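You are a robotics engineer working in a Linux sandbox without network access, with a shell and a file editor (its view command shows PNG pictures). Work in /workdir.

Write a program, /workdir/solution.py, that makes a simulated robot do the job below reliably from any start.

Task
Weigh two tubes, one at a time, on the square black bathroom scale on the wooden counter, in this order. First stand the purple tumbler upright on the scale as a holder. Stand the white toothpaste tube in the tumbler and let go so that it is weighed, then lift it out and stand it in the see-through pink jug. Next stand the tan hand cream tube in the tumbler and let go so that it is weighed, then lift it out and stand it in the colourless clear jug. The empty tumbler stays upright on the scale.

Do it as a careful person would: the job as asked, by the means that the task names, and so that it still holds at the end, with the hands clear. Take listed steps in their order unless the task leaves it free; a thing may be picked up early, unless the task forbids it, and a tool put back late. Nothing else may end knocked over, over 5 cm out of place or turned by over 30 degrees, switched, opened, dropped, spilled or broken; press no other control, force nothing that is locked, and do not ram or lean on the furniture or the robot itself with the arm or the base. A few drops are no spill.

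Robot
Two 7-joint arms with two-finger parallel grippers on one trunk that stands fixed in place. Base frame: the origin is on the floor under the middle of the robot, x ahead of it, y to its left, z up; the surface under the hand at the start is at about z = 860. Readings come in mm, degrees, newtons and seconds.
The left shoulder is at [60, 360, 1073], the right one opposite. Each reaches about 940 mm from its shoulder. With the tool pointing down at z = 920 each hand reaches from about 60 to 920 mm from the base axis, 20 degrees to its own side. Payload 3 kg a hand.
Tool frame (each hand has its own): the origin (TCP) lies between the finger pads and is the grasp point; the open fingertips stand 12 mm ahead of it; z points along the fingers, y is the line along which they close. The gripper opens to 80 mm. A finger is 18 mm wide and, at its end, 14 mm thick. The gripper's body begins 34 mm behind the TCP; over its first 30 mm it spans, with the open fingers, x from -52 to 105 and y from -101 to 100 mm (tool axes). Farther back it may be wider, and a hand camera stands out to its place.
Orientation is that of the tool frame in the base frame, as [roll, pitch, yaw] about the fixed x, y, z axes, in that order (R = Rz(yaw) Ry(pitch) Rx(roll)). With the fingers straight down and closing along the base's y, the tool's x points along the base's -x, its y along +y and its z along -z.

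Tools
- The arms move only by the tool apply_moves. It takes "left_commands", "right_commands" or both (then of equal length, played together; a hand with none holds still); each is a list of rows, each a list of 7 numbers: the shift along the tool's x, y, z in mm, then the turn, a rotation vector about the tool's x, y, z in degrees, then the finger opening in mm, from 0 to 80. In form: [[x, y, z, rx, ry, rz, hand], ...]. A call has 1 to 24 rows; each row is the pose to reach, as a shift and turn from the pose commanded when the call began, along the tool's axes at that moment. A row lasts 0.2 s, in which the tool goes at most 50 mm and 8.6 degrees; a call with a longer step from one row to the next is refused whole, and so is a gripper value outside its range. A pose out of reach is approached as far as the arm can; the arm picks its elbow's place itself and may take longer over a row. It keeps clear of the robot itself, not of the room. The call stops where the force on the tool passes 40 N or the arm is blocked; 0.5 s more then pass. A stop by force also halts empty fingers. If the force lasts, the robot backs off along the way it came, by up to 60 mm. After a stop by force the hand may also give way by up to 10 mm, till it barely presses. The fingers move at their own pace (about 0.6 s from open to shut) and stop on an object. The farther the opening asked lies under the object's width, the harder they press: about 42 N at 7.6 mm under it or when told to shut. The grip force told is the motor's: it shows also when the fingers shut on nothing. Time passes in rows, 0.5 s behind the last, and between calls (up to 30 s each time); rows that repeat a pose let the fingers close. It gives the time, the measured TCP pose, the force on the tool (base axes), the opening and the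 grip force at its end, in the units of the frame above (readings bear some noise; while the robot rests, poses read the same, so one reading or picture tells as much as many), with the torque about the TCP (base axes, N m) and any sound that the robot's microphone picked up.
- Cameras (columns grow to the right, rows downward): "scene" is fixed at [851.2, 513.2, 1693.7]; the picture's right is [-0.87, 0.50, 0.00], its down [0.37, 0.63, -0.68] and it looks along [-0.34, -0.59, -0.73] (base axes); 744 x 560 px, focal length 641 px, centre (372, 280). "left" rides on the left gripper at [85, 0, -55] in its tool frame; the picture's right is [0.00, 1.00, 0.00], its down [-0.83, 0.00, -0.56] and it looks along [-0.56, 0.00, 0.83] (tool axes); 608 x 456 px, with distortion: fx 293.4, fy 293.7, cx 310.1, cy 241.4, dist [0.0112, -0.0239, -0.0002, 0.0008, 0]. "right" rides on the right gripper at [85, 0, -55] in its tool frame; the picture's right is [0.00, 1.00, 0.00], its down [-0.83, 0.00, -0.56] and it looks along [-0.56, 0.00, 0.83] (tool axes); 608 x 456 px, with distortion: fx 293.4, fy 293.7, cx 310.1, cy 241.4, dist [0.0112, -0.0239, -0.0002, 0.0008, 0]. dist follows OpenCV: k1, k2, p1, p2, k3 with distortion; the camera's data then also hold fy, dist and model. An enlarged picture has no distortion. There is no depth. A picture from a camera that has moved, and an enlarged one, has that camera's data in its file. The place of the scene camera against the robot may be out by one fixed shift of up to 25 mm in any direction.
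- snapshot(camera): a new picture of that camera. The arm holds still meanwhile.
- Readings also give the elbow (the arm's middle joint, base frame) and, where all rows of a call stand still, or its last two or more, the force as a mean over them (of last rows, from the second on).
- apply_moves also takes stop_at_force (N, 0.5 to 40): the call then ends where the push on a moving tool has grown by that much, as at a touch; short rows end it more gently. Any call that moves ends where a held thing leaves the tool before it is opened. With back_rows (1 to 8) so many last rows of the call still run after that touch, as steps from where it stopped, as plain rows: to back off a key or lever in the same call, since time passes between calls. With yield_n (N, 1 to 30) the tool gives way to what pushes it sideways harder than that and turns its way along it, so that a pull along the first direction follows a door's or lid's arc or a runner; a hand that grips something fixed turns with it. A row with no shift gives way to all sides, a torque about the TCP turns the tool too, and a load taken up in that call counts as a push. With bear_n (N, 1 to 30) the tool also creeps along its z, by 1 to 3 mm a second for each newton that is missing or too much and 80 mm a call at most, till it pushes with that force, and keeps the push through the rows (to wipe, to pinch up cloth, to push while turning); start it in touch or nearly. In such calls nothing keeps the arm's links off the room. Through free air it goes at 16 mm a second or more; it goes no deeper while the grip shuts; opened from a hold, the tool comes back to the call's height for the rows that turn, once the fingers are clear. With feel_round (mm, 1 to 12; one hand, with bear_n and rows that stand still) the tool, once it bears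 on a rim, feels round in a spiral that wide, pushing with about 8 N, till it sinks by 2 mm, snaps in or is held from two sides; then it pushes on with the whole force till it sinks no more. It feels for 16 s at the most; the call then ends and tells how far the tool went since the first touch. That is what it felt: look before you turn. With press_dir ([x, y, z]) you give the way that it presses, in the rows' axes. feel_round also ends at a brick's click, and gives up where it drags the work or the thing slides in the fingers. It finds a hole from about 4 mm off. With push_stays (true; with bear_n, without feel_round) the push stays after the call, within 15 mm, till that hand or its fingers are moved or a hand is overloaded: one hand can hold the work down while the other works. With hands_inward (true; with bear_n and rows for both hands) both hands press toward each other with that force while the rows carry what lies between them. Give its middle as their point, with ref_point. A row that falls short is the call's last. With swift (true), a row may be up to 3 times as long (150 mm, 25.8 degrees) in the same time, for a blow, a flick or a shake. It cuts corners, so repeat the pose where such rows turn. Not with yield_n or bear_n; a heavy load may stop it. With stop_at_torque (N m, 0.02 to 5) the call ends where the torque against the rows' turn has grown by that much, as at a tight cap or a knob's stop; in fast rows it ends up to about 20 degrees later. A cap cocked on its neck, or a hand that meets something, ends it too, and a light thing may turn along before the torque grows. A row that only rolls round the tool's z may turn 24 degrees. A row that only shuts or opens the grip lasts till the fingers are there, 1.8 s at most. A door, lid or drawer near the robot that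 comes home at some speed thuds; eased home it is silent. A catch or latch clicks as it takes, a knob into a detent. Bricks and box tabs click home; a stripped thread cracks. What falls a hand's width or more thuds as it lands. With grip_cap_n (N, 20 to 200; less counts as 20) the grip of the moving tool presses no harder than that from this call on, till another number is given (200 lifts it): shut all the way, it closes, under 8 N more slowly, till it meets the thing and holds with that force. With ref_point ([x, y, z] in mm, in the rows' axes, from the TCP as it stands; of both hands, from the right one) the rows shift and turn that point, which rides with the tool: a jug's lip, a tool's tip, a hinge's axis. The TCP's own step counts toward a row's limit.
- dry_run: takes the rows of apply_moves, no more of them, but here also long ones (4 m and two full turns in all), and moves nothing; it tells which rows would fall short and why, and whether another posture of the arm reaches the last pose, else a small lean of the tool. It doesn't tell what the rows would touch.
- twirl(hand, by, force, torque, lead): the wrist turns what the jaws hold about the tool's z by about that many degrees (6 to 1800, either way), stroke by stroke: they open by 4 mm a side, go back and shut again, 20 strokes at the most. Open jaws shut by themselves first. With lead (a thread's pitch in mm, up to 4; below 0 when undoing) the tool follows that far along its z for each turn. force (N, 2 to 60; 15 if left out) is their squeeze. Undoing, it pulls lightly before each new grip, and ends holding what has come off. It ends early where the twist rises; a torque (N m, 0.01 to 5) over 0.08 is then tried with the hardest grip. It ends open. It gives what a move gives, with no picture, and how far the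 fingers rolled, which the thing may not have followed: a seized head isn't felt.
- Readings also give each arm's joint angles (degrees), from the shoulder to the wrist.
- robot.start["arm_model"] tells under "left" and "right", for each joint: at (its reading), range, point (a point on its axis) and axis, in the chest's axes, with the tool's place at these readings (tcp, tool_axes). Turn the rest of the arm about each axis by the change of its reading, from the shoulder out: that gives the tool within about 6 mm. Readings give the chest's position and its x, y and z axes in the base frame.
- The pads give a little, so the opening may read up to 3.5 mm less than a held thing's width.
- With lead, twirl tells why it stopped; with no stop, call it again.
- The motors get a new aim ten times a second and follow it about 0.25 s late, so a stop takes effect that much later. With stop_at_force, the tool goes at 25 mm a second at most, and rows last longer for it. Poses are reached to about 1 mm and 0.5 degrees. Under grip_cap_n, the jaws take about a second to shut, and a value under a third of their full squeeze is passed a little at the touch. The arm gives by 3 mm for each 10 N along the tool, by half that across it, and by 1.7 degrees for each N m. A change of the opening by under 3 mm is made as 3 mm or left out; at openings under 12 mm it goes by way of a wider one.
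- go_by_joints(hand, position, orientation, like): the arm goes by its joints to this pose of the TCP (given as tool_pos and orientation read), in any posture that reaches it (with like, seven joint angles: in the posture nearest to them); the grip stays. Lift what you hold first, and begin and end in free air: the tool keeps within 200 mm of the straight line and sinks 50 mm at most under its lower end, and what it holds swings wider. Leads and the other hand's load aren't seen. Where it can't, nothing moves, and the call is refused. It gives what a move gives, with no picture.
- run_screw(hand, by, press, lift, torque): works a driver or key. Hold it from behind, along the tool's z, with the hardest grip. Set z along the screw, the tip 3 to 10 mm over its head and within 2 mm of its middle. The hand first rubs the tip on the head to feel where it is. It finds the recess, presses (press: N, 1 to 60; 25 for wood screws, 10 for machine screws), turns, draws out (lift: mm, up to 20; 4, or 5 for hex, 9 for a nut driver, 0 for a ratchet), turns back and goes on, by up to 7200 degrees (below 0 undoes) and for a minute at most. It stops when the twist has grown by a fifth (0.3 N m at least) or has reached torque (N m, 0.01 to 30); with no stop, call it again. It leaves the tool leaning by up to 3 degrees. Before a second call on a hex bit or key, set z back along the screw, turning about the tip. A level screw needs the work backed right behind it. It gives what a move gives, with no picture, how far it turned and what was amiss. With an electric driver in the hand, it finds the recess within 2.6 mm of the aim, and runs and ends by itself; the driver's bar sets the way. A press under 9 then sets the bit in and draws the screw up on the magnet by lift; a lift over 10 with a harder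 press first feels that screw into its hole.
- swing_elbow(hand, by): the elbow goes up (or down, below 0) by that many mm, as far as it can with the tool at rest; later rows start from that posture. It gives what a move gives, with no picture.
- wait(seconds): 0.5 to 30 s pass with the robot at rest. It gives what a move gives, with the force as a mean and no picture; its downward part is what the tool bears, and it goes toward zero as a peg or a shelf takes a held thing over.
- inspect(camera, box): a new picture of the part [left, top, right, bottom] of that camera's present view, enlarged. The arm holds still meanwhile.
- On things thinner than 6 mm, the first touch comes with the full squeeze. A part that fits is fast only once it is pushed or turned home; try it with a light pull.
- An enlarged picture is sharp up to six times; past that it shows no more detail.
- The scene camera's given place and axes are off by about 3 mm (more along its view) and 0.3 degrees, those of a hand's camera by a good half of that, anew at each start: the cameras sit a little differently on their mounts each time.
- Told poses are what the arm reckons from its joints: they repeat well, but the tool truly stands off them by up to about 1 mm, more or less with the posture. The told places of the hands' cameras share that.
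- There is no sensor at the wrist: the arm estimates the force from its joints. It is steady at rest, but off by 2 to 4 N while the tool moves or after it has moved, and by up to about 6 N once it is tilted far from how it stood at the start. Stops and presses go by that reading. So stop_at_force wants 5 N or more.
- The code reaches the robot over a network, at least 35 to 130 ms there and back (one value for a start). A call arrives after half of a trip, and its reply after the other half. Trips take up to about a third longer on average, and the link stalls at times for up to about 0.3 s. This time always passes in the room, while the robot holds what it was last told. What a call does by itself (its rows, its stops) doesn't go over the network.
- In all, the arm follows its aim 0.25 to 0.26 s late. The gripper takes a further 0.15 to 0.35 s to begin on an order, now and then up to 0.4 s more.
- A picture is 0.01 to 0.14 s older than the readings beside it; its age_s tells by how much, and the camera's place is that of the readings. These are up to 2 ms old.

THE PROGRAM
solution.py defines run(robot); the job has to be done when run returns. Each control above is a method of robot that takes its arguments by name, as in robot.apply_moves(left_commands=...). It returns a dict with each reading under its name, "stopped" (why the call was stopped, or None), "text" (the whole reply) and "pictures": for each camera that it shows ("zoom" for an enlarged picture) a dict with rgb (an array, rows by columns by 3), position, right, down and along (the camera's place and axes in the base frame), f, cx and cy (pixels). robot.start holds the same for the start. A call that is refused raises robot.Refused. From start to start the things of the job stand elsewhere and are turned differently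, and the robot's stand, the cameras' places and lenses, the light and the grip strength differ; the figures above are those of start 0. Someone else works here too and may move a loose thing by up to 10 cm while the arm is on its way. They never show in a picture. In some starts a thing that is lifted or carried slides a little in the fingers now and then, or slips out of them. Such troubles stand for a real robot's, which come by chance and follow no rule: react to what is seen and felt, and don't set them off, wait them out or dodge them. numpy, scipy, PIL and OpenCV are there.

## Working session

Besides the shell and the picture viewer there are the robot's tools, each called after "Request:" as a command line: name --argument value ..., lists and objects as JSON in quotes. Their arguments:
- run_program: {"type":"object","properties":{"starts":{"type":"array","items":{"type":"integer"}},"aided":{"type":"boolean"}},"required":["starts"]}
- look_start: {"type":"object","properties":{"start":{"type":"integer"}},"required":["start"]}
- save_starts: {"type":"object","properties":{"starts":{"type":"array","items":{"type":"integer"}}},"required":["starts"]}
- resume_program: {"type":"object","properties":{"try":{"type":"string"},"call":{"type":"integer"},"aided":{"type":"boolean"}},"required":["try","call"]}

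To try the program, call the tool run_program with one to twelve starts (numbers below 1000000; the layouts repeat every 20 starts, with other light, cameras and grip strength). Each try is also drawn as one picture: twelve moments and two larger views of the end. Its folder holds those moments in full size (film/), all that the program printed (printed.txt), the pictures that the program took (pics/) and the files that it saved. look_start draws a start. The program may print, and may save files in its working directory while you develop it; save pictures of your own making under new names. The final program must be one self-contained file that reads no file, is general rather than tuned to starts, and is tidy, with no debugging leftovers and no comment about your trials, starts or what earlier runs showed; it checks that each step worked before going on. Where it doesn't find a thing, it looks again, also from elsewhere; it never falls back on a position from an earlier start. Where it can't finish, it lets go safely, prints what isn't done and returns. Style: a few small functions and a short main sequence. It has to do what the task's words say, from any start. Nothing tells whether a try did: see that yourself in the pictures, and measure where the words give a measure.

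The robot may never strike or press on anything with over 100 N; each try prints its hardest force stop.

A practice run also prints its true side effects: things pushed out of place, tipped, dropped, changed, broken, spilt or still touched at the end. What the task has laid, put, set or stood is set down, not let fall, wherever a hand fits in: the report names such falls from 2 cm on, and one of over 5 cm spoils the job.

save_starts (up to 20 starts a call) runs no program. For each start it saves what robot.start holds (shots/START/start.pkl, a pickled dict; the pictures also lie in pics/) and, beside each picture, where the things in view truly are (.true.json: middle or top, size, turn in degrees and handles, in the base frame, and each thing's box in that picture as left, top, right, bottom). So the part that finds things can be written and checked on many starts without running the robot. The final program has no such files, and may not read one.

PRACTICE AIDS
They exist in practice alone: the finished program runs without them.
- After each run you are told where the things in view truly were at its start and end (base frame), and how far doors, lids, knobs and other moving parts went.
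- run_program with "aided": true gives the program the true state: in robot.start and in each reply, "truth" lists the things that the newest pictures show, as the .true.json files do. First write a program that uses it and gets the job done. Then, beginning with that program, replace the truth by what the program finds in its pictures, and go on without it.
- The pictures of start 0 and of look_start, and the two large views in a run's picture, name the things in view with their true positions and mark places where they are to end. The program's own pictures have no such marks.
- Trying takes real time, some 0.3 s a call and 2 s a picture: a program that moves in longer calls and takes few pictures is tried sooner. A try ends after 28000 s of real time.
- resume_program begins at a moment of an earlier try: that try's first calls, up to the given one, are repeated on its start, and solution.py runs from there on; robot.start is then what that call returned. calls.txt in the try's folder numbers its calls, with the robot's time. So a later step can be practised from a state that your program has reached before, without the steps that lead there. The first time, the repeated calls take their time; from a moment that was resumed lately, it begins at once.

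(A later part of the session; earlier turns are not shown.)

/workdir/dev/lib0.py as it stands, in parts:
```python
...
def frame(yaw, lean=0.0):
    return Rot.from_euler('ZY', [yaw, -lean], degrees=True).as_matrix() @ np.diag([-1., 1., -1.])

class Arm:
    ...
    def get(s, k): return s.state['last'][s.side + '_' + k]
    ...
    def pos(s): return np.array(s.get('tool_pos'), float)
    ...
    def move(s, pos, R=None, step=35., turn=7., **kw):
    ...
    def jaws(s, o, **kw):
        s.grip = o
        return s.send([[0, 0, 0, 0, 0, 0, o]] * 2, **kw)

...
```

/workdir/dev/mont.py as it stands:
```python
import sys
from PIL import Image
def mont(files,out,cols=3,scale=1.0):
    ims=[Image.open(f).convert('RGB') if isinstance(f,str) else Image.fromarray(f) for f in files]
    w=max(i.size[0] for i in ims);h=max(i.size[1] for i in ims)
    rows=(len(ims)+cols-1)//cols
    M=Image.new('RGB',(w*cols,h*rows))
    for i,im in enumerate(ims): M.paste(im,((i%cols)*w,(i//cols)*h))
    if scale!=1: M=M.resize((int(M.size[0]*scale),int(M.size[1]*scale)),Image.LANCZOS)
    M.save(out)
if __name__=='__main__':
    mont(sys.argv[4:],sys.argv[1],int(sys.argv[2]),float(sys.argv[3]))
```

View /workdir/view/a.png

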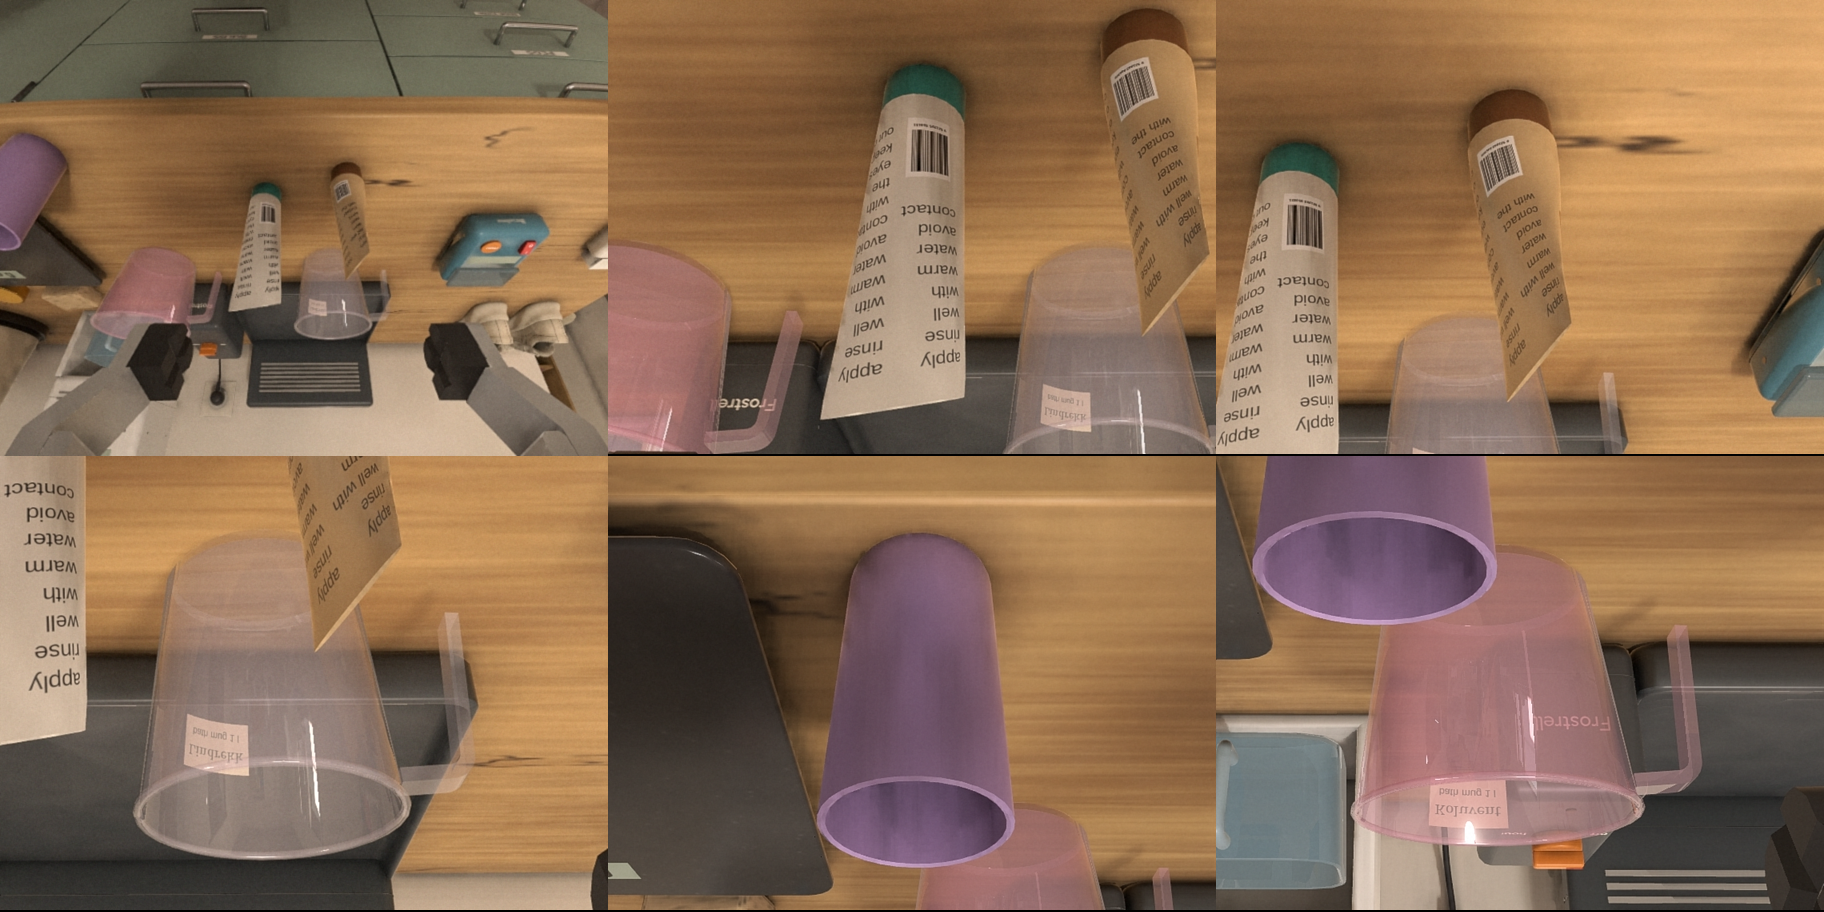

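View /workdir/view/b.png

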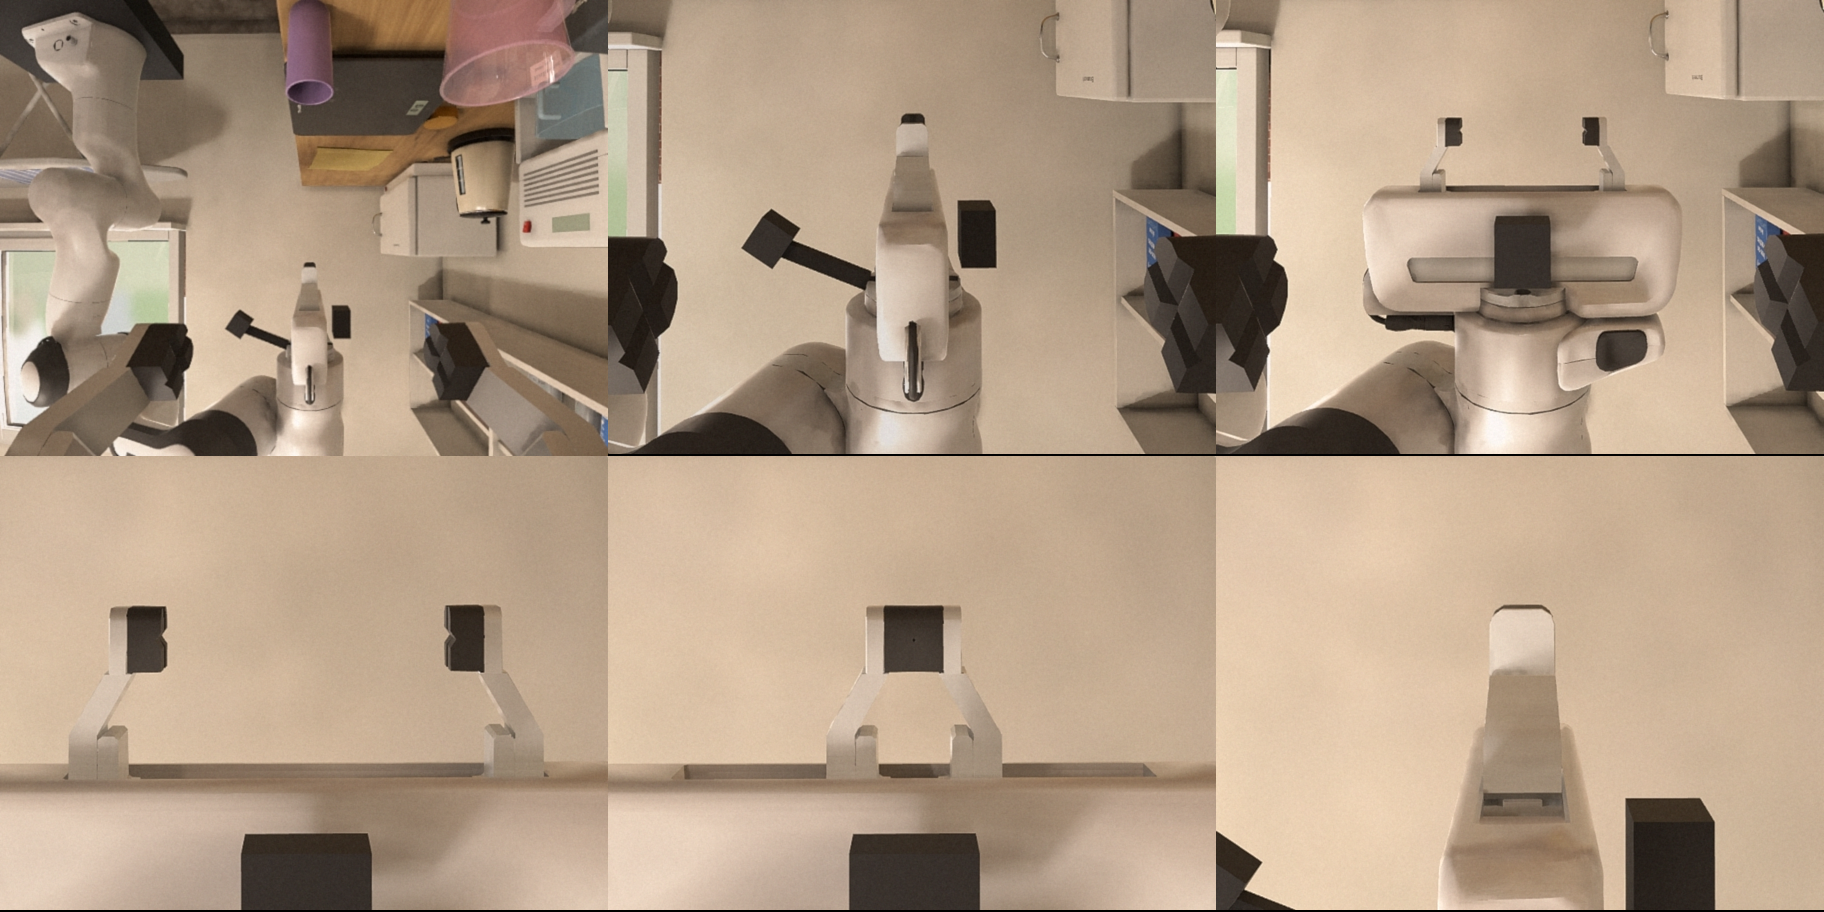

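```bash
cd /workdir; cat > dev/exp2.py <<'E'

SH = {'left': np.array([60., 360.]), 'right': np.array([60., -360.])}
def run(robot):
    st = {'last': robot.start}
    L, Rr = Arm(robot, 'left', st), Arm(robot, 'right', st)
    T = {}
    def upd(r):
        for t in r['truth']:
            T[t['name'] + (str(int(round(t['size'][1],-1)+0)//20) if t['name']=='water mug' else '')] = t
    def truth():
        upd(robot.snapshot(camera='scene'))
    def show(tag, a, *names):
        r = st['last']
        print(tag, 't', r['time'], a.pos, np.round(a.get('orientation')), 'F', a.get('contact_force'), 'op', a.get('opening'), a.get('gripper_force'), 'j', np.round(a.get('joint angles')), r['stopped'], [l for l in r['text'].split('\n') if 'sound' in l or 'hear' in l or 'short' in l])
        if names:
            truth()
            for n in names: print('     ', n, T[n].get('centre'), T[n].get('yaw'), T[n].get('tilt'), T[n].get('foot_top_z'))
    upd(robot.start)
    def head(a, xy): d = np.array(xy[:2]) - SH[a.side]; return np.degrees(np.arctan2(d[1], d[0]))
    def setdown(a, xy, z, R, name):
        a.move([*xy, z + 115], R); show('over', a, name, 'tumbler')
        robot.snapshot(camera=a.side)
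        a.move([*xy, z + 12], R, step=12, stop_at_force=12); show('near', a, name)
        a.move([*xy, z - 6], R, step=1.5, stop_at_force=5); show('touch', a)
        st['last'] = robot.wait(seconds=0.5); show('wait', a, name)
        a.jaws(80 if name == 'tumbler' else 30); show('open', a, name, 'tumbler')
        a.move(a.pos + [0, 0, 60]); show('up', a, name, 'tumbler')
        robot.snapshot(camera=a.side)
    pan = np.array(T['bathroom scale pan']['top'])
    spot = pan[:2] + [-60, 88]
    c = np.array(T['tumbler']['centre'])
    L.move([400, 400, 1250])
    R = frame(0, 0)
    Rr.move([*c[:2], 1080], R); show('above', Rr, 'tumbler'); c = np.array(T['tumbler']['centre'])
    Rr.move([*c[:2], 1080], R)
    Rr.move([*c[:2], 952], R, step=20); show('at', Rr)
    Rr.jaws(0, grip_cap_n=20); show('shut', Rr, 'tumbler')
    Rr.move([*c[:2], 1090], R, step=20); show('lift', Rr, 'tumbler')
    setdown(Rr, spot, 976, R, 'tumbler')
    for a, name, H, jug in [(Rr, 'toothpaste tube', 150, 'water mug6'), (L, 'hand cream tube', 125, 'water mug5')]:
        lean = 25; d = 12
        t = T[name]; c = np.array(t['centre']); h = head(a, c)
        yaw = (t['yaw'] - h + 90) % 180 - 90 + h
        R = frame(yaw, lean)
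        a.move([*a.pos[:2], 1150]); a.jaws(40)
        a.move([*c[:2], 1150], R); show('above', a, name); 
        t = T[name]; c = np.array(t['centre']); yaw = (t['yaw'] - h + 90) % 180 - 90 + h; R = frame(yaw, lean)
        a.move([*c[:2], 1060], R); robot.snapshot(camera=a.side)
        a.move([*c[:2], 860 + H - d], R, step=20); show('at', a)
        a.jaws(0, grip_cap_n=20); show('shut', a, name)
        a.move([*c[:2], 1020 + H - d], R, step=20); show('lift', a, name); robot.snapshot(camera=a.side)
        c = np.array(T['tumbler']['centre']); R = frame(head(a, c), lean)
        setdown(a, c[:2], 891 + H - d, R, name)
        st['last'] = robot.wait(seconds=2)
        a.move([*c[:2], 891 + H - d], R, step=20); show('at', a)
        a.jaws(0, grip_cap_n=20); show('shut', a, name)
        a.move([*c[:2], 891 + H - d + 115], R, step=15); show('lift', a, name, 'tumbler')
        j = T[jug]; y = np.radians(j['yaw']); c = np.array(j['centre'][:2]) - 19 * np.array([np.cos(y), np.sin(y)])
        setdown(a, c, 867 + H - d, frame(head(a, c), lean), name)
        a.move([*a.pos[:2], 1150]); a.move([400, SH[a.side][1], 1250], frame(0, 0))
E
cat dev/lib0.py dev/exp2.py > solution.py
```

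```text
(no output)
```

Request:
run_program --starts '[0]' --aided true

```text
start 0: the program ran to its end; ended at 145 s after 114 calls; force stops 0; side effects: none; picture: runs/003_start0/film.png
truly, at the start (base frame, mm): tumbler middle [481.0, -139.0, 912.0], turned 87.0 degrees; bathroom scale pan top [572.0, -350.0, 884.0], turned 90.0 degrees; toothpaste tube middle [541.0, 99.0, 935.0], turned 109.0 degrees; water mug middle [700.0, -72.0, 917.0], turned 90.0 degrees; hand cream tube middle [512.0, 193.0, 922.0], turned 163.0 degrees; water mug middle [697.0, 202.0, 917.0], turned 89.0 degrees; dehumidifier switch middle [892.0, -315.0, 1128.0], turned to -0.0 degrees (shut 0.0, open 24.0); bathroom scale middle [590.0, -350.0, 872.0], turned 90.0 degrees; polishing pad middle [795.0, -300.0, 875.0]; label printer print button middle [600.0, 388.0, 901.0], slid to -0.0 (shut 0.0, open 2.0); label printer switch middle [600.0, 435.0, 903.0], turned to 0.0 degrees (shut 0.0, open 24.0); open beeswax tin middle [780.0, -430.0, 871.0], turned -90.0 degrees; label printer tape lid middle [676.0, 410.0, 905.0], turned to -0.0 degrees (shut 0.0, open 100.0); dehumidifier middle [970.0, -250.0, 1012.0], turned -90.0 degrees; shoe dryer timer middle [850.0, -40.0, 958.0], turned to 0.0 degrees (shut 0.0, open 180.0); label printer middle [640.0, 410.0, 880.0], turned -90.0 degrees
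truly, at the end (base frame, mm): tumbler middle [512.0, -260.0, 936.0], turned 86.0 degrees; bathroom scale pan top [572.0, -350.0, 884.0], turned 90.0 degrees; toothpaste tube middle [699.0, -89.0, 939.0], turned 23.0 degrees; water mug middle [700.0, -72.0, 917.0], turned 90.0 degrees; hand cream tube middle [695.0, 185.0, 926.0], turned 166.0 degrees; water mug middle [697.0, 202.0, 917.0], turned 89.0 degrees; bathroom scale middle [590.0, -350.0, 872.0], turned 90.0 degrees
truly, parts that move: dehumidifier switch turns from 0 (shut) to 24 (open) degrees: -0 at the start, -0 to -0 on the way, -0 at the end; label printer print button slides from 0 (shut) to 2 (open) mm: -0 at the start, -0 to -0 on the way, -0 at the end; label printer switch turns from 0 (shut) to 24 (open) degrees: 0 at the start, 0 to 0 on the way, 0 at the end; label printer tape lid turns from 0 (shut) to 100 (open) degrees: -0 at the start, -0 to -0 on the way, -0 at the end; shoe dryer timer turns from 0 (shut) to 180 (open) degrees: 0 at the start, 0 to 0 on the way, 0 at the end; carbon monoxide alarm test button slides from 0 (shut) to 2 (open) mm: -0 at the start, -0 to -0 on the way, -0 at the end; carbon monoxide alarm battery lid turns from 0 (shut) to 120 (open) degrees: -0 at the start, -0 to -0 on the way, -0 at the end
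3.0, 4.1] op 27.0 0.1 j [ 36.  34.  22.  91. -21.  32.  13.] None []
      hand cream tube [512.0, -262.0, 950.0] 127.0 0 [888.0, 1013.0]
      tumbler [513.0, -263.0, 936.0] 87.0 0 [884.0, 988.0]
up t 115.7 [ 512.7 -262.2 1057.8] [180.  25. 126.] F [-0.2, 1.4, -2.0] op 27.3 0.0 j [ 34.  31.  24.  88. -18.  39.  11.] None []
      hand cream tube [512.0, -262.0, 1009.0] 127.0 0 [946.0, 1071.0]
      tumbler [512.0, -263.0, 994.0] 87.0 0 [942.0, 1047.0]
at t 119.9 [ 511.8 -261.6 1004. ] [180.  25. 126.] F [1.0, 1.8, -0.3] op 27.3 0.0 j [ 35.  34.  22.  92. -21.  33.  12.] None []
shut t 122.3 [ 512.1 -261.5 1004.1] [180.  25. 126.] F [-0.2, 1.9, 0.4] op 9.3 17.9 j [ 35.  34.  22.  92. -20.  33.  12.] None []
      hand cream tube [511.0, -259.0, 951.0] 127.0 1 [888.0, 1014.0]
lift t 124.8 [ 512.3 -261.9 1120.2] [-180.   25.  126.] F [0.9, 0.8, -1.1] op 9.3 18.3 j [ 34.  28.  25.  83. -16.  47.   8.] None []
      hand cream tube [511.0, -260.0, 1066.0] 127.0 1 [1003.0, 1129.0]
      tumbler [512.0, -260.0, 936.0] 86.0 0 [884.0, 988.0]
over t 128.4 [ 696.8  182.9 1094.8] [-180.   25.  164.] F [2.8, -1.2, -1.6] op 9.3 18.0 j [  6.   8.  10. 114.  -2.  33.   1.] None []
      hand cream tube [695.0, 184.0, 1041.0] 166.0 1 [978.0, 1104.0]
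      tumbler [512.0, -260.0, 936.0] 86.0 0 [884.0, 988.0]
near t 133.4 [696.6 183.  991.8] [180.  25. 165.] F [0.7, -0.6, -0.7] op 9.3 17.6 j [  7.  16.   8. 120.  -6.  20.   5.] None []
      hand cream tube [695.0, 185.0, 938.0] 166.0 1 [875.0, 1001.0]
touch t 136.4 [696.9 183.2 980.4] [180.  25. 165.] F [2.8, 0.5, 1.2] op 9.3 17.9 j [  8.  17.   8. 120.  -6.  19.   5.] stopped in row 11 (left hand): the force on the tool changed by as much as was asked; the commanded pose now lies on the row's line, as far along as the tool got []
wait t 137.6 [696.9 183.3 980.4] [-180.   25.  164.] F [2.3, 0.5, 1.3] op 9.3 17.8 j [  7.  17.   8. 120.  -6.  19.   4.] None []
      hand cream tube [695.0, 184.0, 927.0] 166.0 1 [864.0, 990.0]
open t 139.0 [696.9 183.2 980.4] [180.  25. 164.] F [2.3, 0.4, 1.2] op 30.4 0.0 j [  7.  17.   8. 120.  -6.  19.   4.] None []
      hand cream tube [695.0, 185.0, 926.0] 166.0 0 [864.0, 989.0]
      tumbler [512.0, -260.0, 936.0] 86.0 0 [884.0, 988.0]
up t 140.2 [ 697.1  183.2 1040.2] [180.  25. 164.] F [3.6, 1.8, -0.5] op 30.4 0.1 j [  6.  11.   9. 118.  -4.  26.   2.] None []
      hand cream tube [695.0, 185.0, 926.0] 166.0 0 [864.0, 989.0]
      tumbler [512.0, -260.0, 936.0] 86.0 0 [884.0, 988.0]
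```

```bash
cd /workdir; cut -c1-190 runs/003_start0/printed.txt | head -64
```

```text
above t 3.6 [ 481.3 -139.1 1079.6] [-180.    0.  180.] F [-0.8, 0.7, 1.1] op 80.0 0.0 j [ 14. -13.  13. 131.   3.  61.  25.] None []
      tumbler [481.0, -139.0, 912.0] 87.0 0 [860.0, 964.0]
at t 6.8 [ 480.8 -138.9  952. ] [ 180.    0. -180.] F [-1.9, -0.7, -0.5] op 80.0 0.0 j [ 14.  -2.  14. 140.   1.  42.  27.] None []
shut t 9.1 [ 480.6 -138.8  952.3] [ 180.    0. -180.] F [-2.2, 0.1, 0.0] op 61.4 15.9 j [ 14.  -2.  14. 141.   1.  42.  27.] None []
      tumbler [481.0, -139.0, 912.0] 87.0 0 [860.0, 964.0]
lift t 11.2 [ 481.3 -139.6 1090.8] [ 180.    0. -180.] F [-1.2, 0.9, -1.9] op 61.4 17.1 j [ 14. -14.  13. 130.   3.  63.  25.] None []
      tumbler [482.0, -140.0, 1050.0] 87.0 0 [998.0, 1102.0]
over t 12.8 [ 512.1 -261.4 1090.6] [ 180.    0. -180.] F [-1.4, 0.1, -0.6] op 61.4 16.5 j [  8. -16.   4. 133.   1.  63.  11.] None []
      tumbler [512.0, -262.0, 1050.0] 87.0 0 [998.0, 1102.0]
      tumbler [512.0, -262.0, 1050.0] 87.0 0 [998.0, 1102.0]
near t 17.9 [ 512.1 -261.7  987.7] [ 180.    0. -180.] F [-1.7, -0.7, 0.4] op 61.4 17.0 j [  8.  -8.   5. 141.   1.  47.  12.] None []
      tumbler [512.0, -262.0, 948.0] 87.0 0 [896.0, 1000.0]
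touch t 20.8 [ 512.  -261.5  976.1] [ 180.    0. -180.] F [-0.8, 0.4, -0.1] op 61.4 17.0 j [  8.  -7.   5. 142.   1.  45.  12.] stopped in row 11 (right hand): the force on the tool changed 
wait t 22.0 [ 511.5 -262.4  976.2] [ 180.    0. -180.] F [-1.4, 0.9, -0.4] op 61.4 17.0 j [  8.  -7.   5. 142.   1.  45.  12.] None []
      tumbler [512.0, -262.0, 936.0] 87.0 0 [884.0, 988.0]
open t 23.6 [ 511.5 -262.3  976.2] [ 180.    0. -180.] F [-1.3, 0.9, -0.3] op 80.0 0.1 j [  8.  -7.   5. 142.   1.  45.  12.] None []
      tumbler [512.0, -262.0, 936.0] 87.0 0 [884.0, 988.0]
      tumbler [512.0, -262.0, 936.0] 87.0 0 [884.0, 988.0]
up t 24.8 [ 510.9 -262.2 1036.3] [ 180.    0. -180.] F [-1.0, 0.5, -1.3] op 80.0 0.1 j [  8. -12.   5. 138.   1.  54.  11.] None []
      tumbler [512.0, -262.0, 936.0] 87.0 0 [884.0, 988.0]
      tumbler [512.0, -262.0, 936.0] 87.0 0 [884.0, 988.0]
above t 33.5 [ 541.    98.6 1150.5] [180.  25. -71.] F [-2.0, -0.9, -0.3] op 40.0 0.1 j [ 26.  14.  13.  93.  22.  67. -78.] None []
      toothpaste tube [541.0, 99.0, 935.0] 109.0 0 [860.0, 1010.0]
at t 36.4 [541.6  98.6 998.4] [180.  25. -71.] F [-2.9, 0.0, 1.3] op 40.0 0.0 j [ 26.  21.  15. 105.  25.  48. -86.] None []
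shut t 39.5 [541.7  98.6 998.2] [-180.   25.  -71.] F [-2.5, 0.1, 1.1] op 8.4 20.5 j [ 26.  21.  15. 105.  25.  48. -86.] None []
      toothpaste tube [541.0, 99.0, 935.0] 109.0 0 [860.0, 1010.0]
lift t 41.9 [ 540.3   99.3 1157.8] [180.  25. -71.] F [-3.6, 1.0, -1.5] op 8.4 19.8 j [ 25.  14.  15.  92.  22.  68. -77.] None []
      toothpaste tube [540.0, 99.0, 1095.0] 110.0 1 [1019.0, 1170.0]
over t 45.6 [ 511.6 -261.9 1143.9] [ 180.   25. -168.] F [-4.5, 1.0, -2.7] op 8.4 19.6 j [  1. -31.  11. 146.  10.  39.  -7.] None []
      toothpaste tube [512.0, -261.0, 1081.0] 12.0 1 [1006.0, 1157.0]
      tumbler [512.0, -262.0, 936.0] 87.0 0 [884.0, 988.0]
near t 50.6 [ 512.1 -262.1 1041.4] [-180.   25. -168.] F [-3.1, 0.1, -2.8] op 8.4 19.9 j [  1. -22.  12. 155.  10.  22.  -7.] None []
      toothpaste tube [512.0, -262.0, 979.0] 13.0 0 [903.0, 1054.0]
touch t 54.1 [ 512.6 -262.1 1026.1] [ 180.   25. -168.] F [-4.7, 0.5, -1.0] op 8.4 19.4 j [  2. -20.  12. 156.  10.  19.  -7.] stopped in row 13 (right hand): the force on the tool changed b
wait t 55.3 [ 512.6 -262.  1026.1] [ 180.   25. -168.] F [-4.6, 0.6, -1.2] op 8.4 19.7 j [  2. -20.  12. 156.  10.  19.  -7.] None []
      toothpaste tube [512.0, -262.0, 963.0] 12.0 1 [888.0, 1039.0]
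open t 56.9 [ 512.6 -262.  1026.1] [ 180.   25. -168.] F [-4.5, 0.7, -1.3] op 30.4 0.1 j [  2. -20.  12. 156.  10.  19.  -7.] None []
      toothpaste tube [512.0, -261.0, 963.0] 12.0 0 [888.0, 1038.0]
      tumbler [512.0, -262.0, 936.0] 87.0 0 [884.0, 988.0]
up t 58.1 [ 512.3 -262.3 1086.4] [ 180.   25. -168.] F [-4.2, -0.3, -1.1] op 30.4 0.0 j [  1. -26.  11. 151.  10.  30.  -7.] None []
      toothpaste tube [512.0, -261.0, 963.0] 12.0 0 [888.0, 1038.0]
      tumbler [512.0, -262.0, 936.0] 87.0 0 [884.0, 988.0]
at t 62.3 [ 511.9 -262.  1028.4] [-180.   25. -168.] F [-3.3, 0.2, -1.7] op 30.4 0.0 j [  2. -20.  12. 156.  10.  19.  -8.] None []
shut t 64.7 [ 511.9 -262.2 1028.5] [-180.   25. -168.] F [-3.3, 0.1, -1.6] op 7.4 29.2 j [  2. -20.  12. 156.  10.  19.  -7.] None []
      toothpaste tube [512.0, -262.0, 963.0] 13.0 1 [888.0, 1038.0]
lift t 67.1 [ 511.6 -261.8 1144.4] [ 180.   25. -168.] F [-3.3, 0.0, -3.6] op 7.4 29.9 j [  2. -30.  10. 146.   9.  40.  -6.] None []
      toothpaste tube [511.0, -261.0, 1079.0] 13.0 1 [1004.0, 1155.0]
      tumbler [512.0, -262.0, 936.0] 87.0 0 [884.0, 988.0]
over t 69.5 [ 700.5  -91.5 1119.6] [-180.   25. -157.] F [-4.6, -0.8, -3.1] op 7.4 29.2 j [  5.  13.  19. 104.  -7.  39.   4.] None []
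      toothpaste tube [700.0, -91.0, 1054.0] 24.0 1 [978.0, 1129.0]
      tumbler [512.0, -262.0, 936.0] 87.0 0 [884.0, 988.0]
near t 74.6 [ 700.1  -90.  1016.6] [ 180.   25. -157.] F [-2.8, 0.1, -2.2] op 7.4 29.9 j [  7.  19.  17. 111. -11.  26.   8.] None []
      toothpaste tube [700.0, -89.0, 951.0] 23.0 1 [876.0, 1027.0]
touch t 77.8 [ 699.9  -89.9 1004.6] [-180.   25. -157.] F [-2.9, -1.2, -1.7] op 7.4 29.9 j [  7.  20.  16. 112. -12.  24.   8.] stopped in row 12 (right hand): the force on the tool changed 
wait t 79.0 [ 700.4  -90.4 1004.7] [ 180.   25. -157.] F [-2.9, -1.0, -1.6] op 7.4 29.9 j [  7.  20.  17. 111. -11.  24.   8.] None []
      toothpaste tube [700.0, -90.0, 939.0] 23.0 1 [864.0, 1015.0]
open t 80.6 [ 700.4  -90.4 1004.7] [ 180.   25. -157.] F [-2.7, -0.9, -1.6] op 30.4 0.0 j [  7.  20.  17. 111. -11.  24.   8.] None []
      toothpaste tube [699.0, -89.0, 939.0] 23.0 0 [864.0, 1014.0]
      tumbler [512.0, -262.0, 936.0] 87.0 0 [884.0, 988.0]
up t 81.8 [ 700.5  -90.  1064.7] [ 180.   25. -157.] F [-4.2, -1.6, -3.1] op 30.4 0.0 j [  6.  16.  18. 108.  -8.  32.   5.] None []
      toothpaste tube [699.0, -89.0, 939.0] 23.0 0 [864.0, 1014.0]
      tumbler [512.0, -262.0, 936.0] 87.0 0 [884.0, 988.0]
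above t 91.2 [ 512.1  192.7 1150.2] [180.  25. 163.] F [0.1, -0.4, -0.4] op 40.0 0.1 j [ 12. -27.   8. 142.   3.  40.   1.] None []
      hand cream tube [512.0, 193.0, 922.0] 163.0 0 [860.0, 985.0]
```

View /workdir/runs/003_start0/film.png

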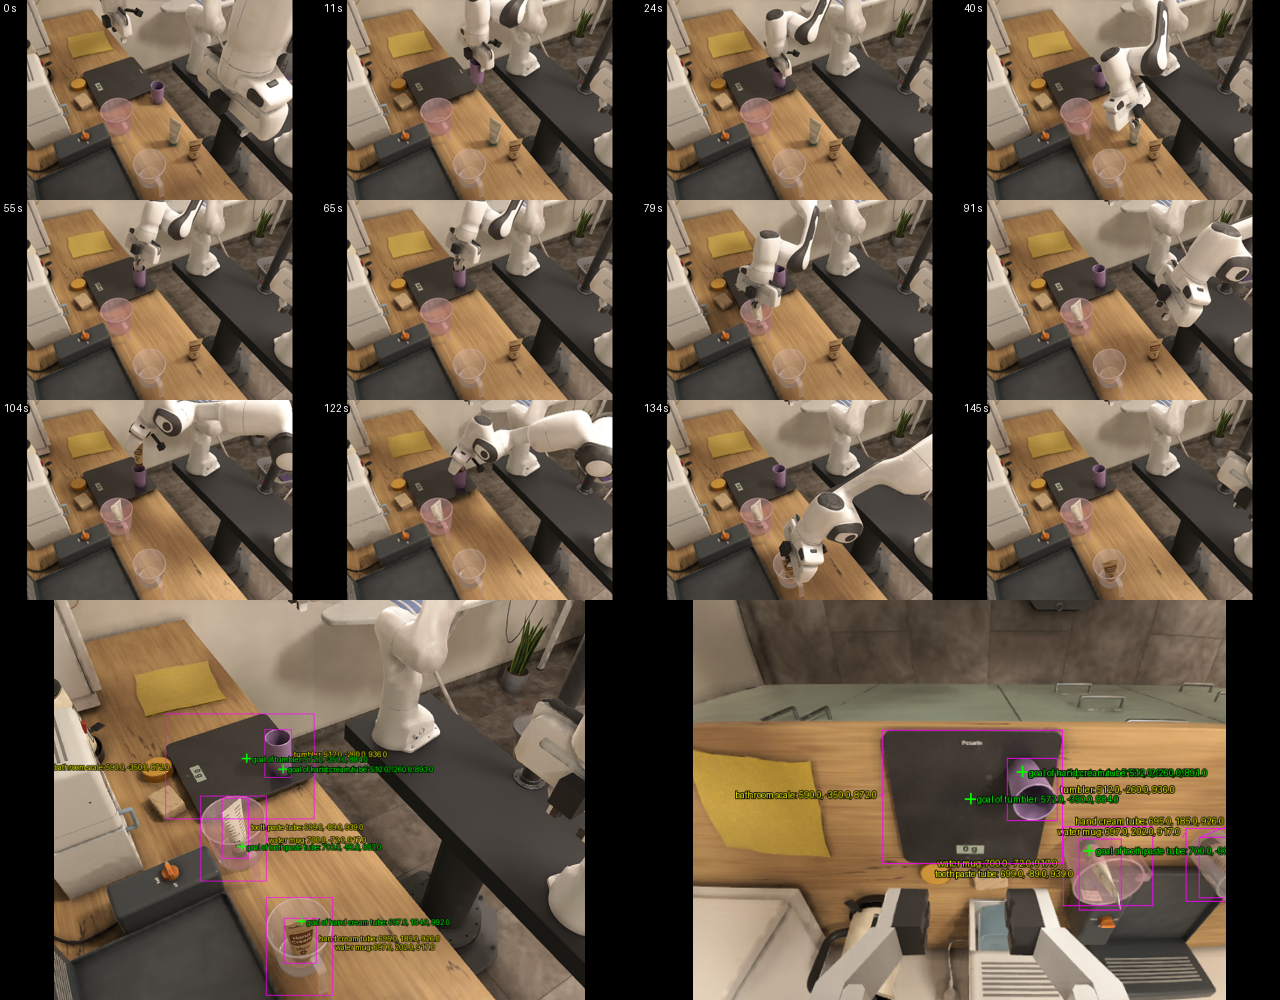

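```bash
cd /workdir; cut -c1-190 runs/003_start0/printed.txt | sed -n 65,82p; cd runs/003_start0/pics; ls *left.png *right.png | tr '\n' ' '; python3 ../../../dev/mont.py ../../../view/a.png 4 0.8 $(ls *left.png *right.png | tail -n +3)
```

```text
at t 94.4 [512.5 193.4 972.5] [-180.   25.  163.] F [2.7, 1.9, 2.3] op 40.0 0.1 j [ 10.  -9.  11. 155.  -0.   9.   4.] None []
shut t 97.2 [512.4 193.3 972.3] [-180.   25.  163.] F [2.2, 1.7, 1.3] op 10.5 20.3 j [ 10.  -9.  11. 155.  -0.   8.   4.] None []
      hand cream tube [512.0, 193.0, 923.0] 164.0 0 [860.0, 985.0]
lift t 99.8 [ 512.1  192.8 1133.8] [-180.   25.  163.] F [2.4, -1.5, -1.5] op 10.5 20.0 j [ 12. -26.   8. 144.   3.  37.   1.] None []
      hand cream tube [511.0, 193.0, 1084.0] 164.0 0 [1021.0, 1147.0]
over t 103.5 [ 509.8 -262.1 1119.3] [180.  25. 126.] F [1.6, 3.0, 0.7] op 10.5 20.7 j [ 34.  28.  26.  84. -17.  46.   9.] None []
      hand cream tube [509.0, -262.0, 1069.0] 126.0 0 [1006.0, 1131.0]
      tumbler [512.0, -262.0, 936.0] 87.0 0 [884.0, 988.0]
near t 108.6 [ 511.3 -262.1 1015.3] [-179.   25.  126.] F [0.9, 1.7, 0.8] op 10.5 20.0 j [ 34.  33.  24.  91. -20.  34.  11.] None []
      hand cream tube [510.0, -262.0, 966.0] 126.0 1 [903.0, 1028.0]
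touch t 111.8 [ 512.3 -262.8 1000.2] [180.  25. 126.] F [1.0, 2.0, 3.7] op 10.5 20.0 j [ 35.  34.  22.  91. -21.  33.  12.] None []
wait t 113.0 [ 512.6 -262.6 1000.2] [180.  25. 126.] F [1.3, 2.3, 3.7] op 10.5 20.1 j [ 35.  34.  22.  91. -21.  33.  12.] None []
      hand cream tube [512.0, -262.0, 951.0] 126.0 0 [888.0, 1013.0]
open t 114.5 [ 512.4 -262.3  999.3] [180.  25. 126.] F [1.3, 3.0, 4.1] op 27.0 0.1 j [ 36.  34.  22.  91. -21.  32.  13.] None []
      hand cream tube [512.0, -262.0, 950.0] 127.0 0 [888.0, 1013.0]
      tumbler [513.0, -263.0, 936.0] 87.0 0 [884.0, 988.0]
up t 115.7 [ 512.7 -262.2 1057.8] [180.  25. 126.] F [-0.2, 1.4, -2.0] op 27.3 0.0 j [ 34.  31.  24.  88. -18.  39.  11.] None []
      hand cream tube [512.0, -262.0, 1009.0] 127.0 0 [946.0, 1071.0]
000_left.png 000_right.png 013_right.png 023_right.png 030_right.png 037_right.png 040_right.png 050_right.png 060_right.png 070_right.png 079_left.png 086_left.png 089_left.png 099_left.png 109_left.png 119_left.png 
```

View /workdir/view/a.png

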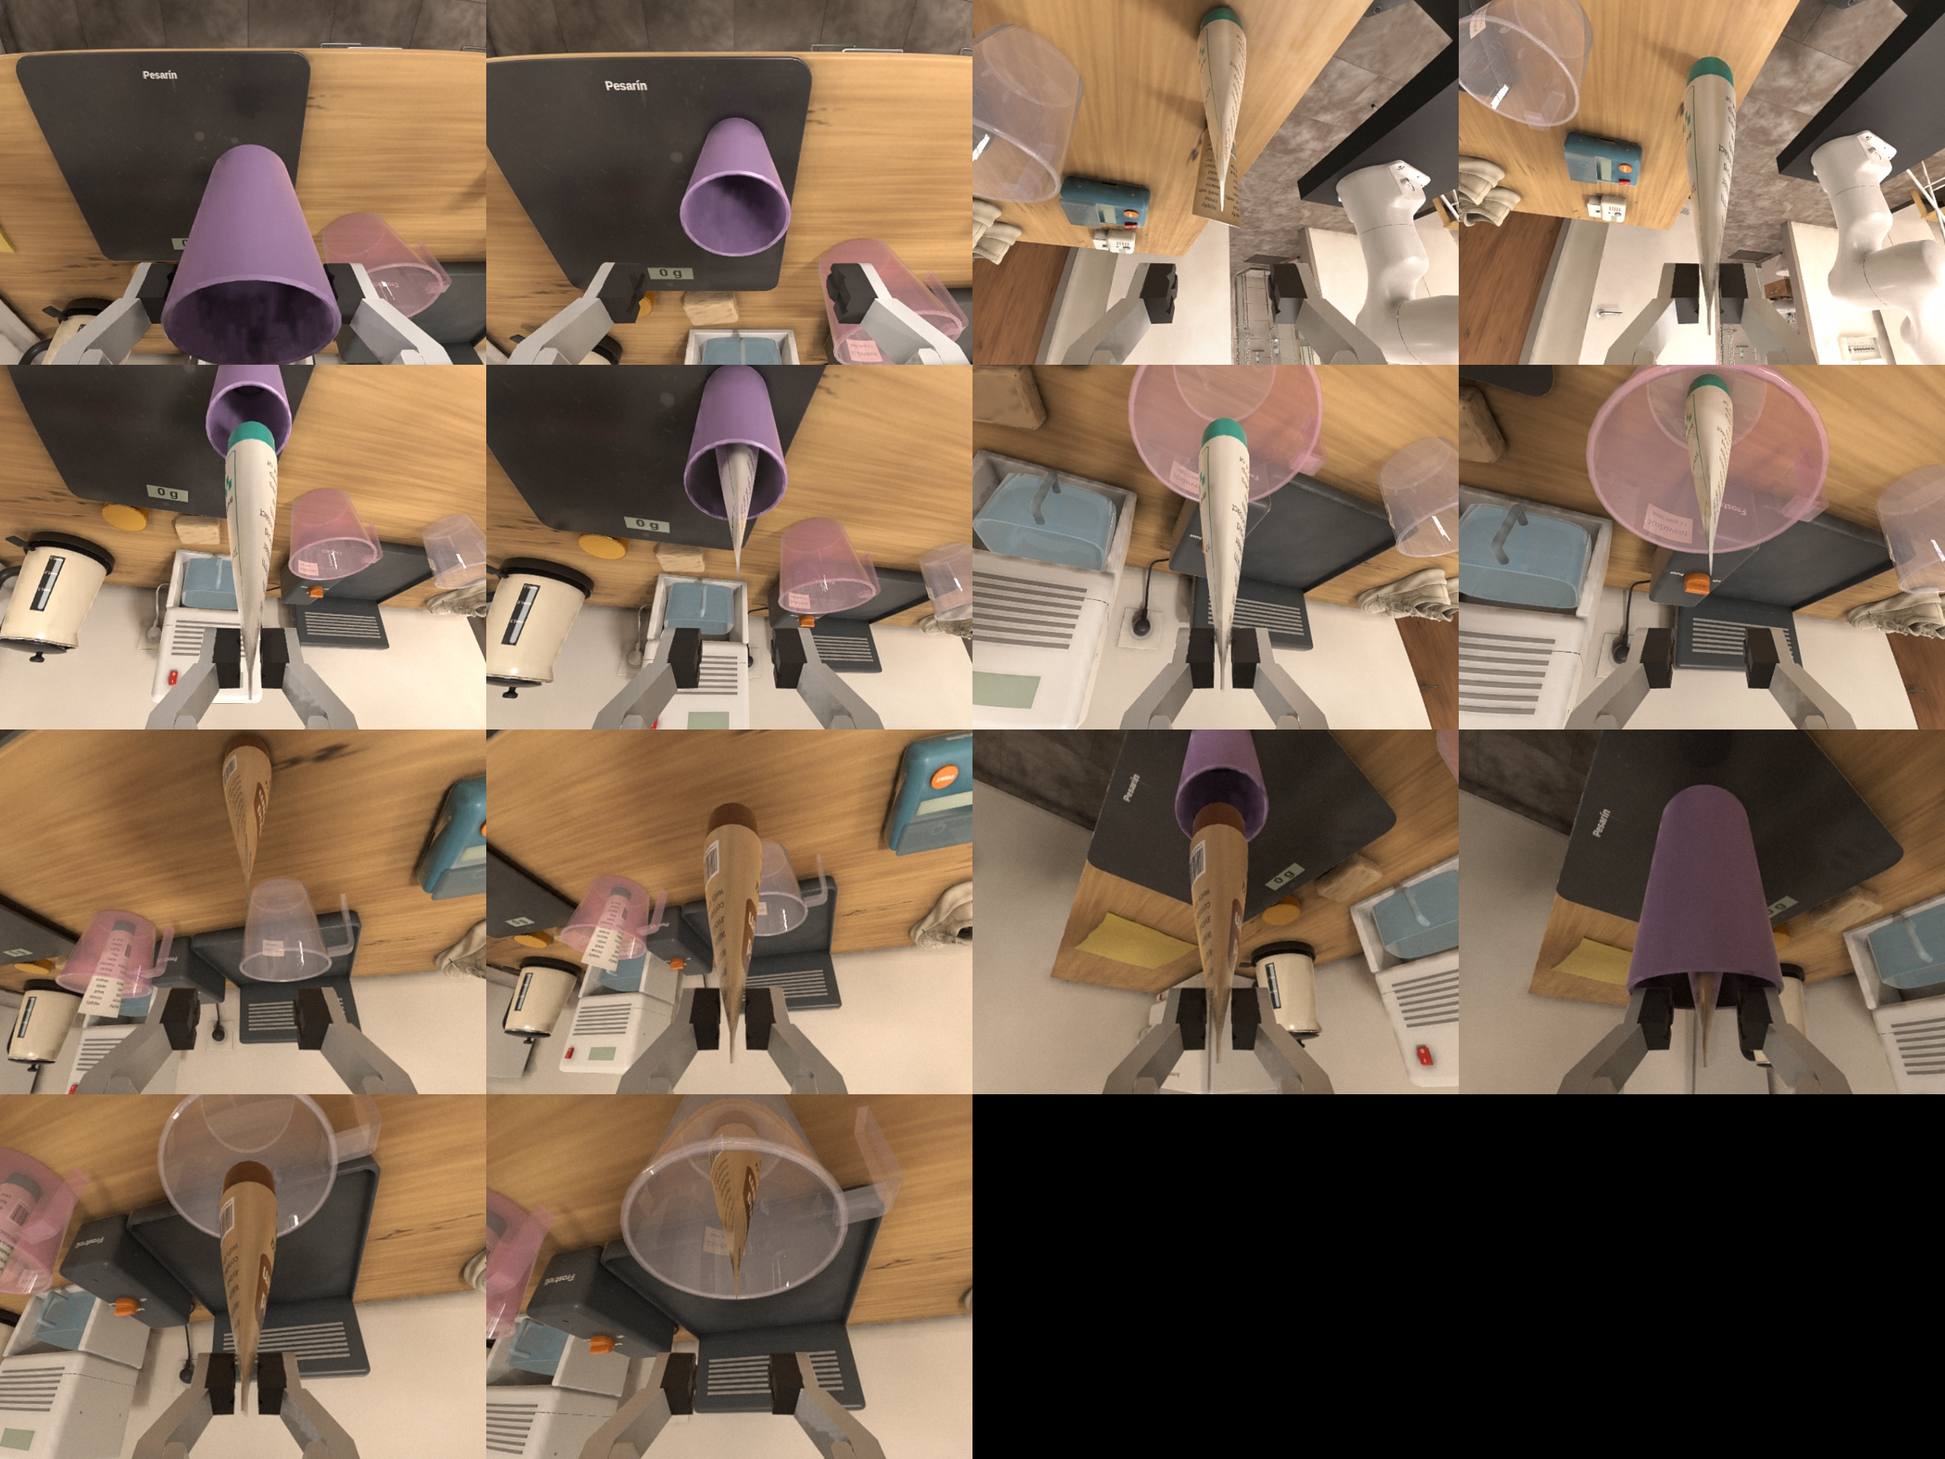

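```bash
cd /workdir; cat > dev/exp3.py <<'E'

SH = {'left': np.array([60., 360.]), 'right': np.array([60., -360.])}
def run(robot):
    log = []
    try: job(robot, log)
    finally: pickle.dump(log, open('log.pkl', 'wb'))
def job(robot, log):
    st = {'last': robot.start}
    L, Rr = Arm(robot, 'left', st), Arm(robot, 'right', st)
    T = {}
    def upd(r):
        for t in r['truth']:
            n = t['name']
            if n == 'water mug': n = 'pink' if t['size'][1] > 115 else 'clear'
            T[n] = t
    def snap(cam, tag):
        r = robot.snapshot(camera=cam); upd(r)
        log.append(dict(tag=tag, cam=cam, pic=r['pictures'][cam], truth=dict(T), read={k: v for k, v in st['last'].items() if k not in ('pictures', 'truth')}))
    def show(tag, a, *names):
        r = st['last']; upd(r)
        print(tag, r['time'], a.pos, 'op', a.get('opening'), (r['stopped'] or '')[:110], [l for l in r['text'].split('\n') if 'sound' in l or 'hear' in l or 'short' in l] or '',
              *[f"{n[:4]} {np.array(T[n]['centre']).astype(int)} y{T[n].get('yaw')} t{T[n].get('tilt')}" for n in names])
    upd(robot.start)
    def head(a, xy): d = np.array(xy[:2]) - SH[a.side]; return np.degrees(np.arctan2(d[1], d[0]))
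    def setdown(a, xy, z, R, name):
        a.move([*xy, z + 115], R); show('over', a, name); snap(a.side, 'over ' + name)
        if a.get('opening') < 1: raise SystemExit
        a.move([*xy, z + 12], R, step=12, stop_at_force=12); show('near', a, name)
        a.move([*xy, z - 6], R, step=1.5, stop_at_force=5); show('touch', a, name)
        a.jaws(80 if name == 'tumbler' else 30)
        a.move(a.pos + [0, 0, 60]); snap(a.side, 'up ' + name); show('up', a, name, 'tumbler')
    L.move([490, 200, 1200], frame(0)); Rr.move([490, -120, 1200], frame(0))
    snap('left', 'survey'); snap('right', 'survey'); snap('scene', 'survey')
    show('survey', L, 'tumbler', 'toothpaste tube', 'hand cream tube', 'pink', 'clear')
    pan = np.array(T['bathroom scale pan']['top'])
    spot = pan[:2] + [-60, 88]
    L.move([400, 400, 1250])
    c = np.array(T['tumbler']['centre']); p = np.array(T['toothpaste tube']['centre']) - c
    yaw = np.degrees(np.arctan2(p[1], p[0])) - 180
    yaw = (yaw + 180) % 360 - 180
    R = frame(yaw, -15)
    try:
        Rr.move([*c[:2], 1080], R); snap('right', 'above tumbler'); show('above', Rr, 'tumbler'); c = np.array(T['tumbler']['centre'])
        Rr.move([*c[:2], 1080], R)
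        Rr.move([*c[:2], 955], R, step=20); show('at', Rr, 'tumbler')
        Rr.jaws(0, grip_cap_n=20); show('shut', Rr, 'tumbler')
        Rr.move([*c[:2], 1120], R, step=20); show('lift', Rr, 'tumbler')
        setdown(Rr, spot, 979, R, 'tumbler')
        for a, name, H, jug in [(Rr, 'toothpaste tube', 150, 'pink'), (L, 'hand cream tube', 125, 'clear')]:
            lean = 25; d = 6
            t = T[name]; c = np.array(t['centre']); h = head(a, c)
            yaw = (t['yaw'] - h + 90) % 180 - 90 + h
            R = frame(yaw, lean)
            a.move([*a.pos[:2], 1150]); a.jaws(40)
            a.move([*c[:2], 1100], R); snap(a.side, 'above ' + name); show('above', a, name)
            t = T[name]; c = np.array(t['centre']); yaw = (t['yaw'] - h + 90) % 180 - 90 + h; R = frame(yaw, lean)
            a.move([*c[:2], 860 + H + 45], R); snap(a.side, 'close ' + name)
            a.move([*c[:2], 860 + H - d], R, step=20); show('at', a, name)
            a.jaws(0, grip_cap_n=20); show('shut', a, name)
            a.move([*c[:2], 1020 + H - d], R, step=20); snap(a.side, 'held ' + name); show('lift', a, name)
            if a.get('opening') < 1: raise SystemExit
            c = np.array(T['tumbler']['centre']); R = frame(head(a, c), lean)
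            setdown(a, c[:2], 888 + H - d, R, name)
            st['last'] = robot.wait(seconds=2)
            a.move([*c[:2], 888 + H - d], R, step=20)
            a.jaws(0, grip_cap_n=20); show('shut', a, name)
            a.move([*c[:2], 888 + H - d + 115], R, step=15); show('lift', a, name, 'tumbler')
            if a.get('opening') < 1: raise SystemExit
            j = T[jug]; y = np.radians(j['yaw']); c = np.array(j['centre'][:2]) - 19 * np.array([np.cos(y), np.sin(y)])
            setdown(a, c, 864 + H - d, frame(head(a, c), lean), name); show('jug', a, jug)
            a.move([*a.pos[:2], 1150]); a.move([400, SH[a.side][1], 1250], frame(0, 0))
    except SystemExit:
        print('LOST')
        for a in (L, Rr):
            a.move([*a.pos[:2], 1200]); a.jaws(80); a.move([490, 200 if a is L else -120, 1200], frame(0))
        snap('left', 'lost'); snap('right', 'lost'); snap('scene', 'lost')
        show('lost', L, 'tumbler', 'toothpaste tube', 'hand cream tube', 'pink', 'clear')
E
cat dev/lib0.py dev/exp3.py > solution.py
```

```text
(no output)
```

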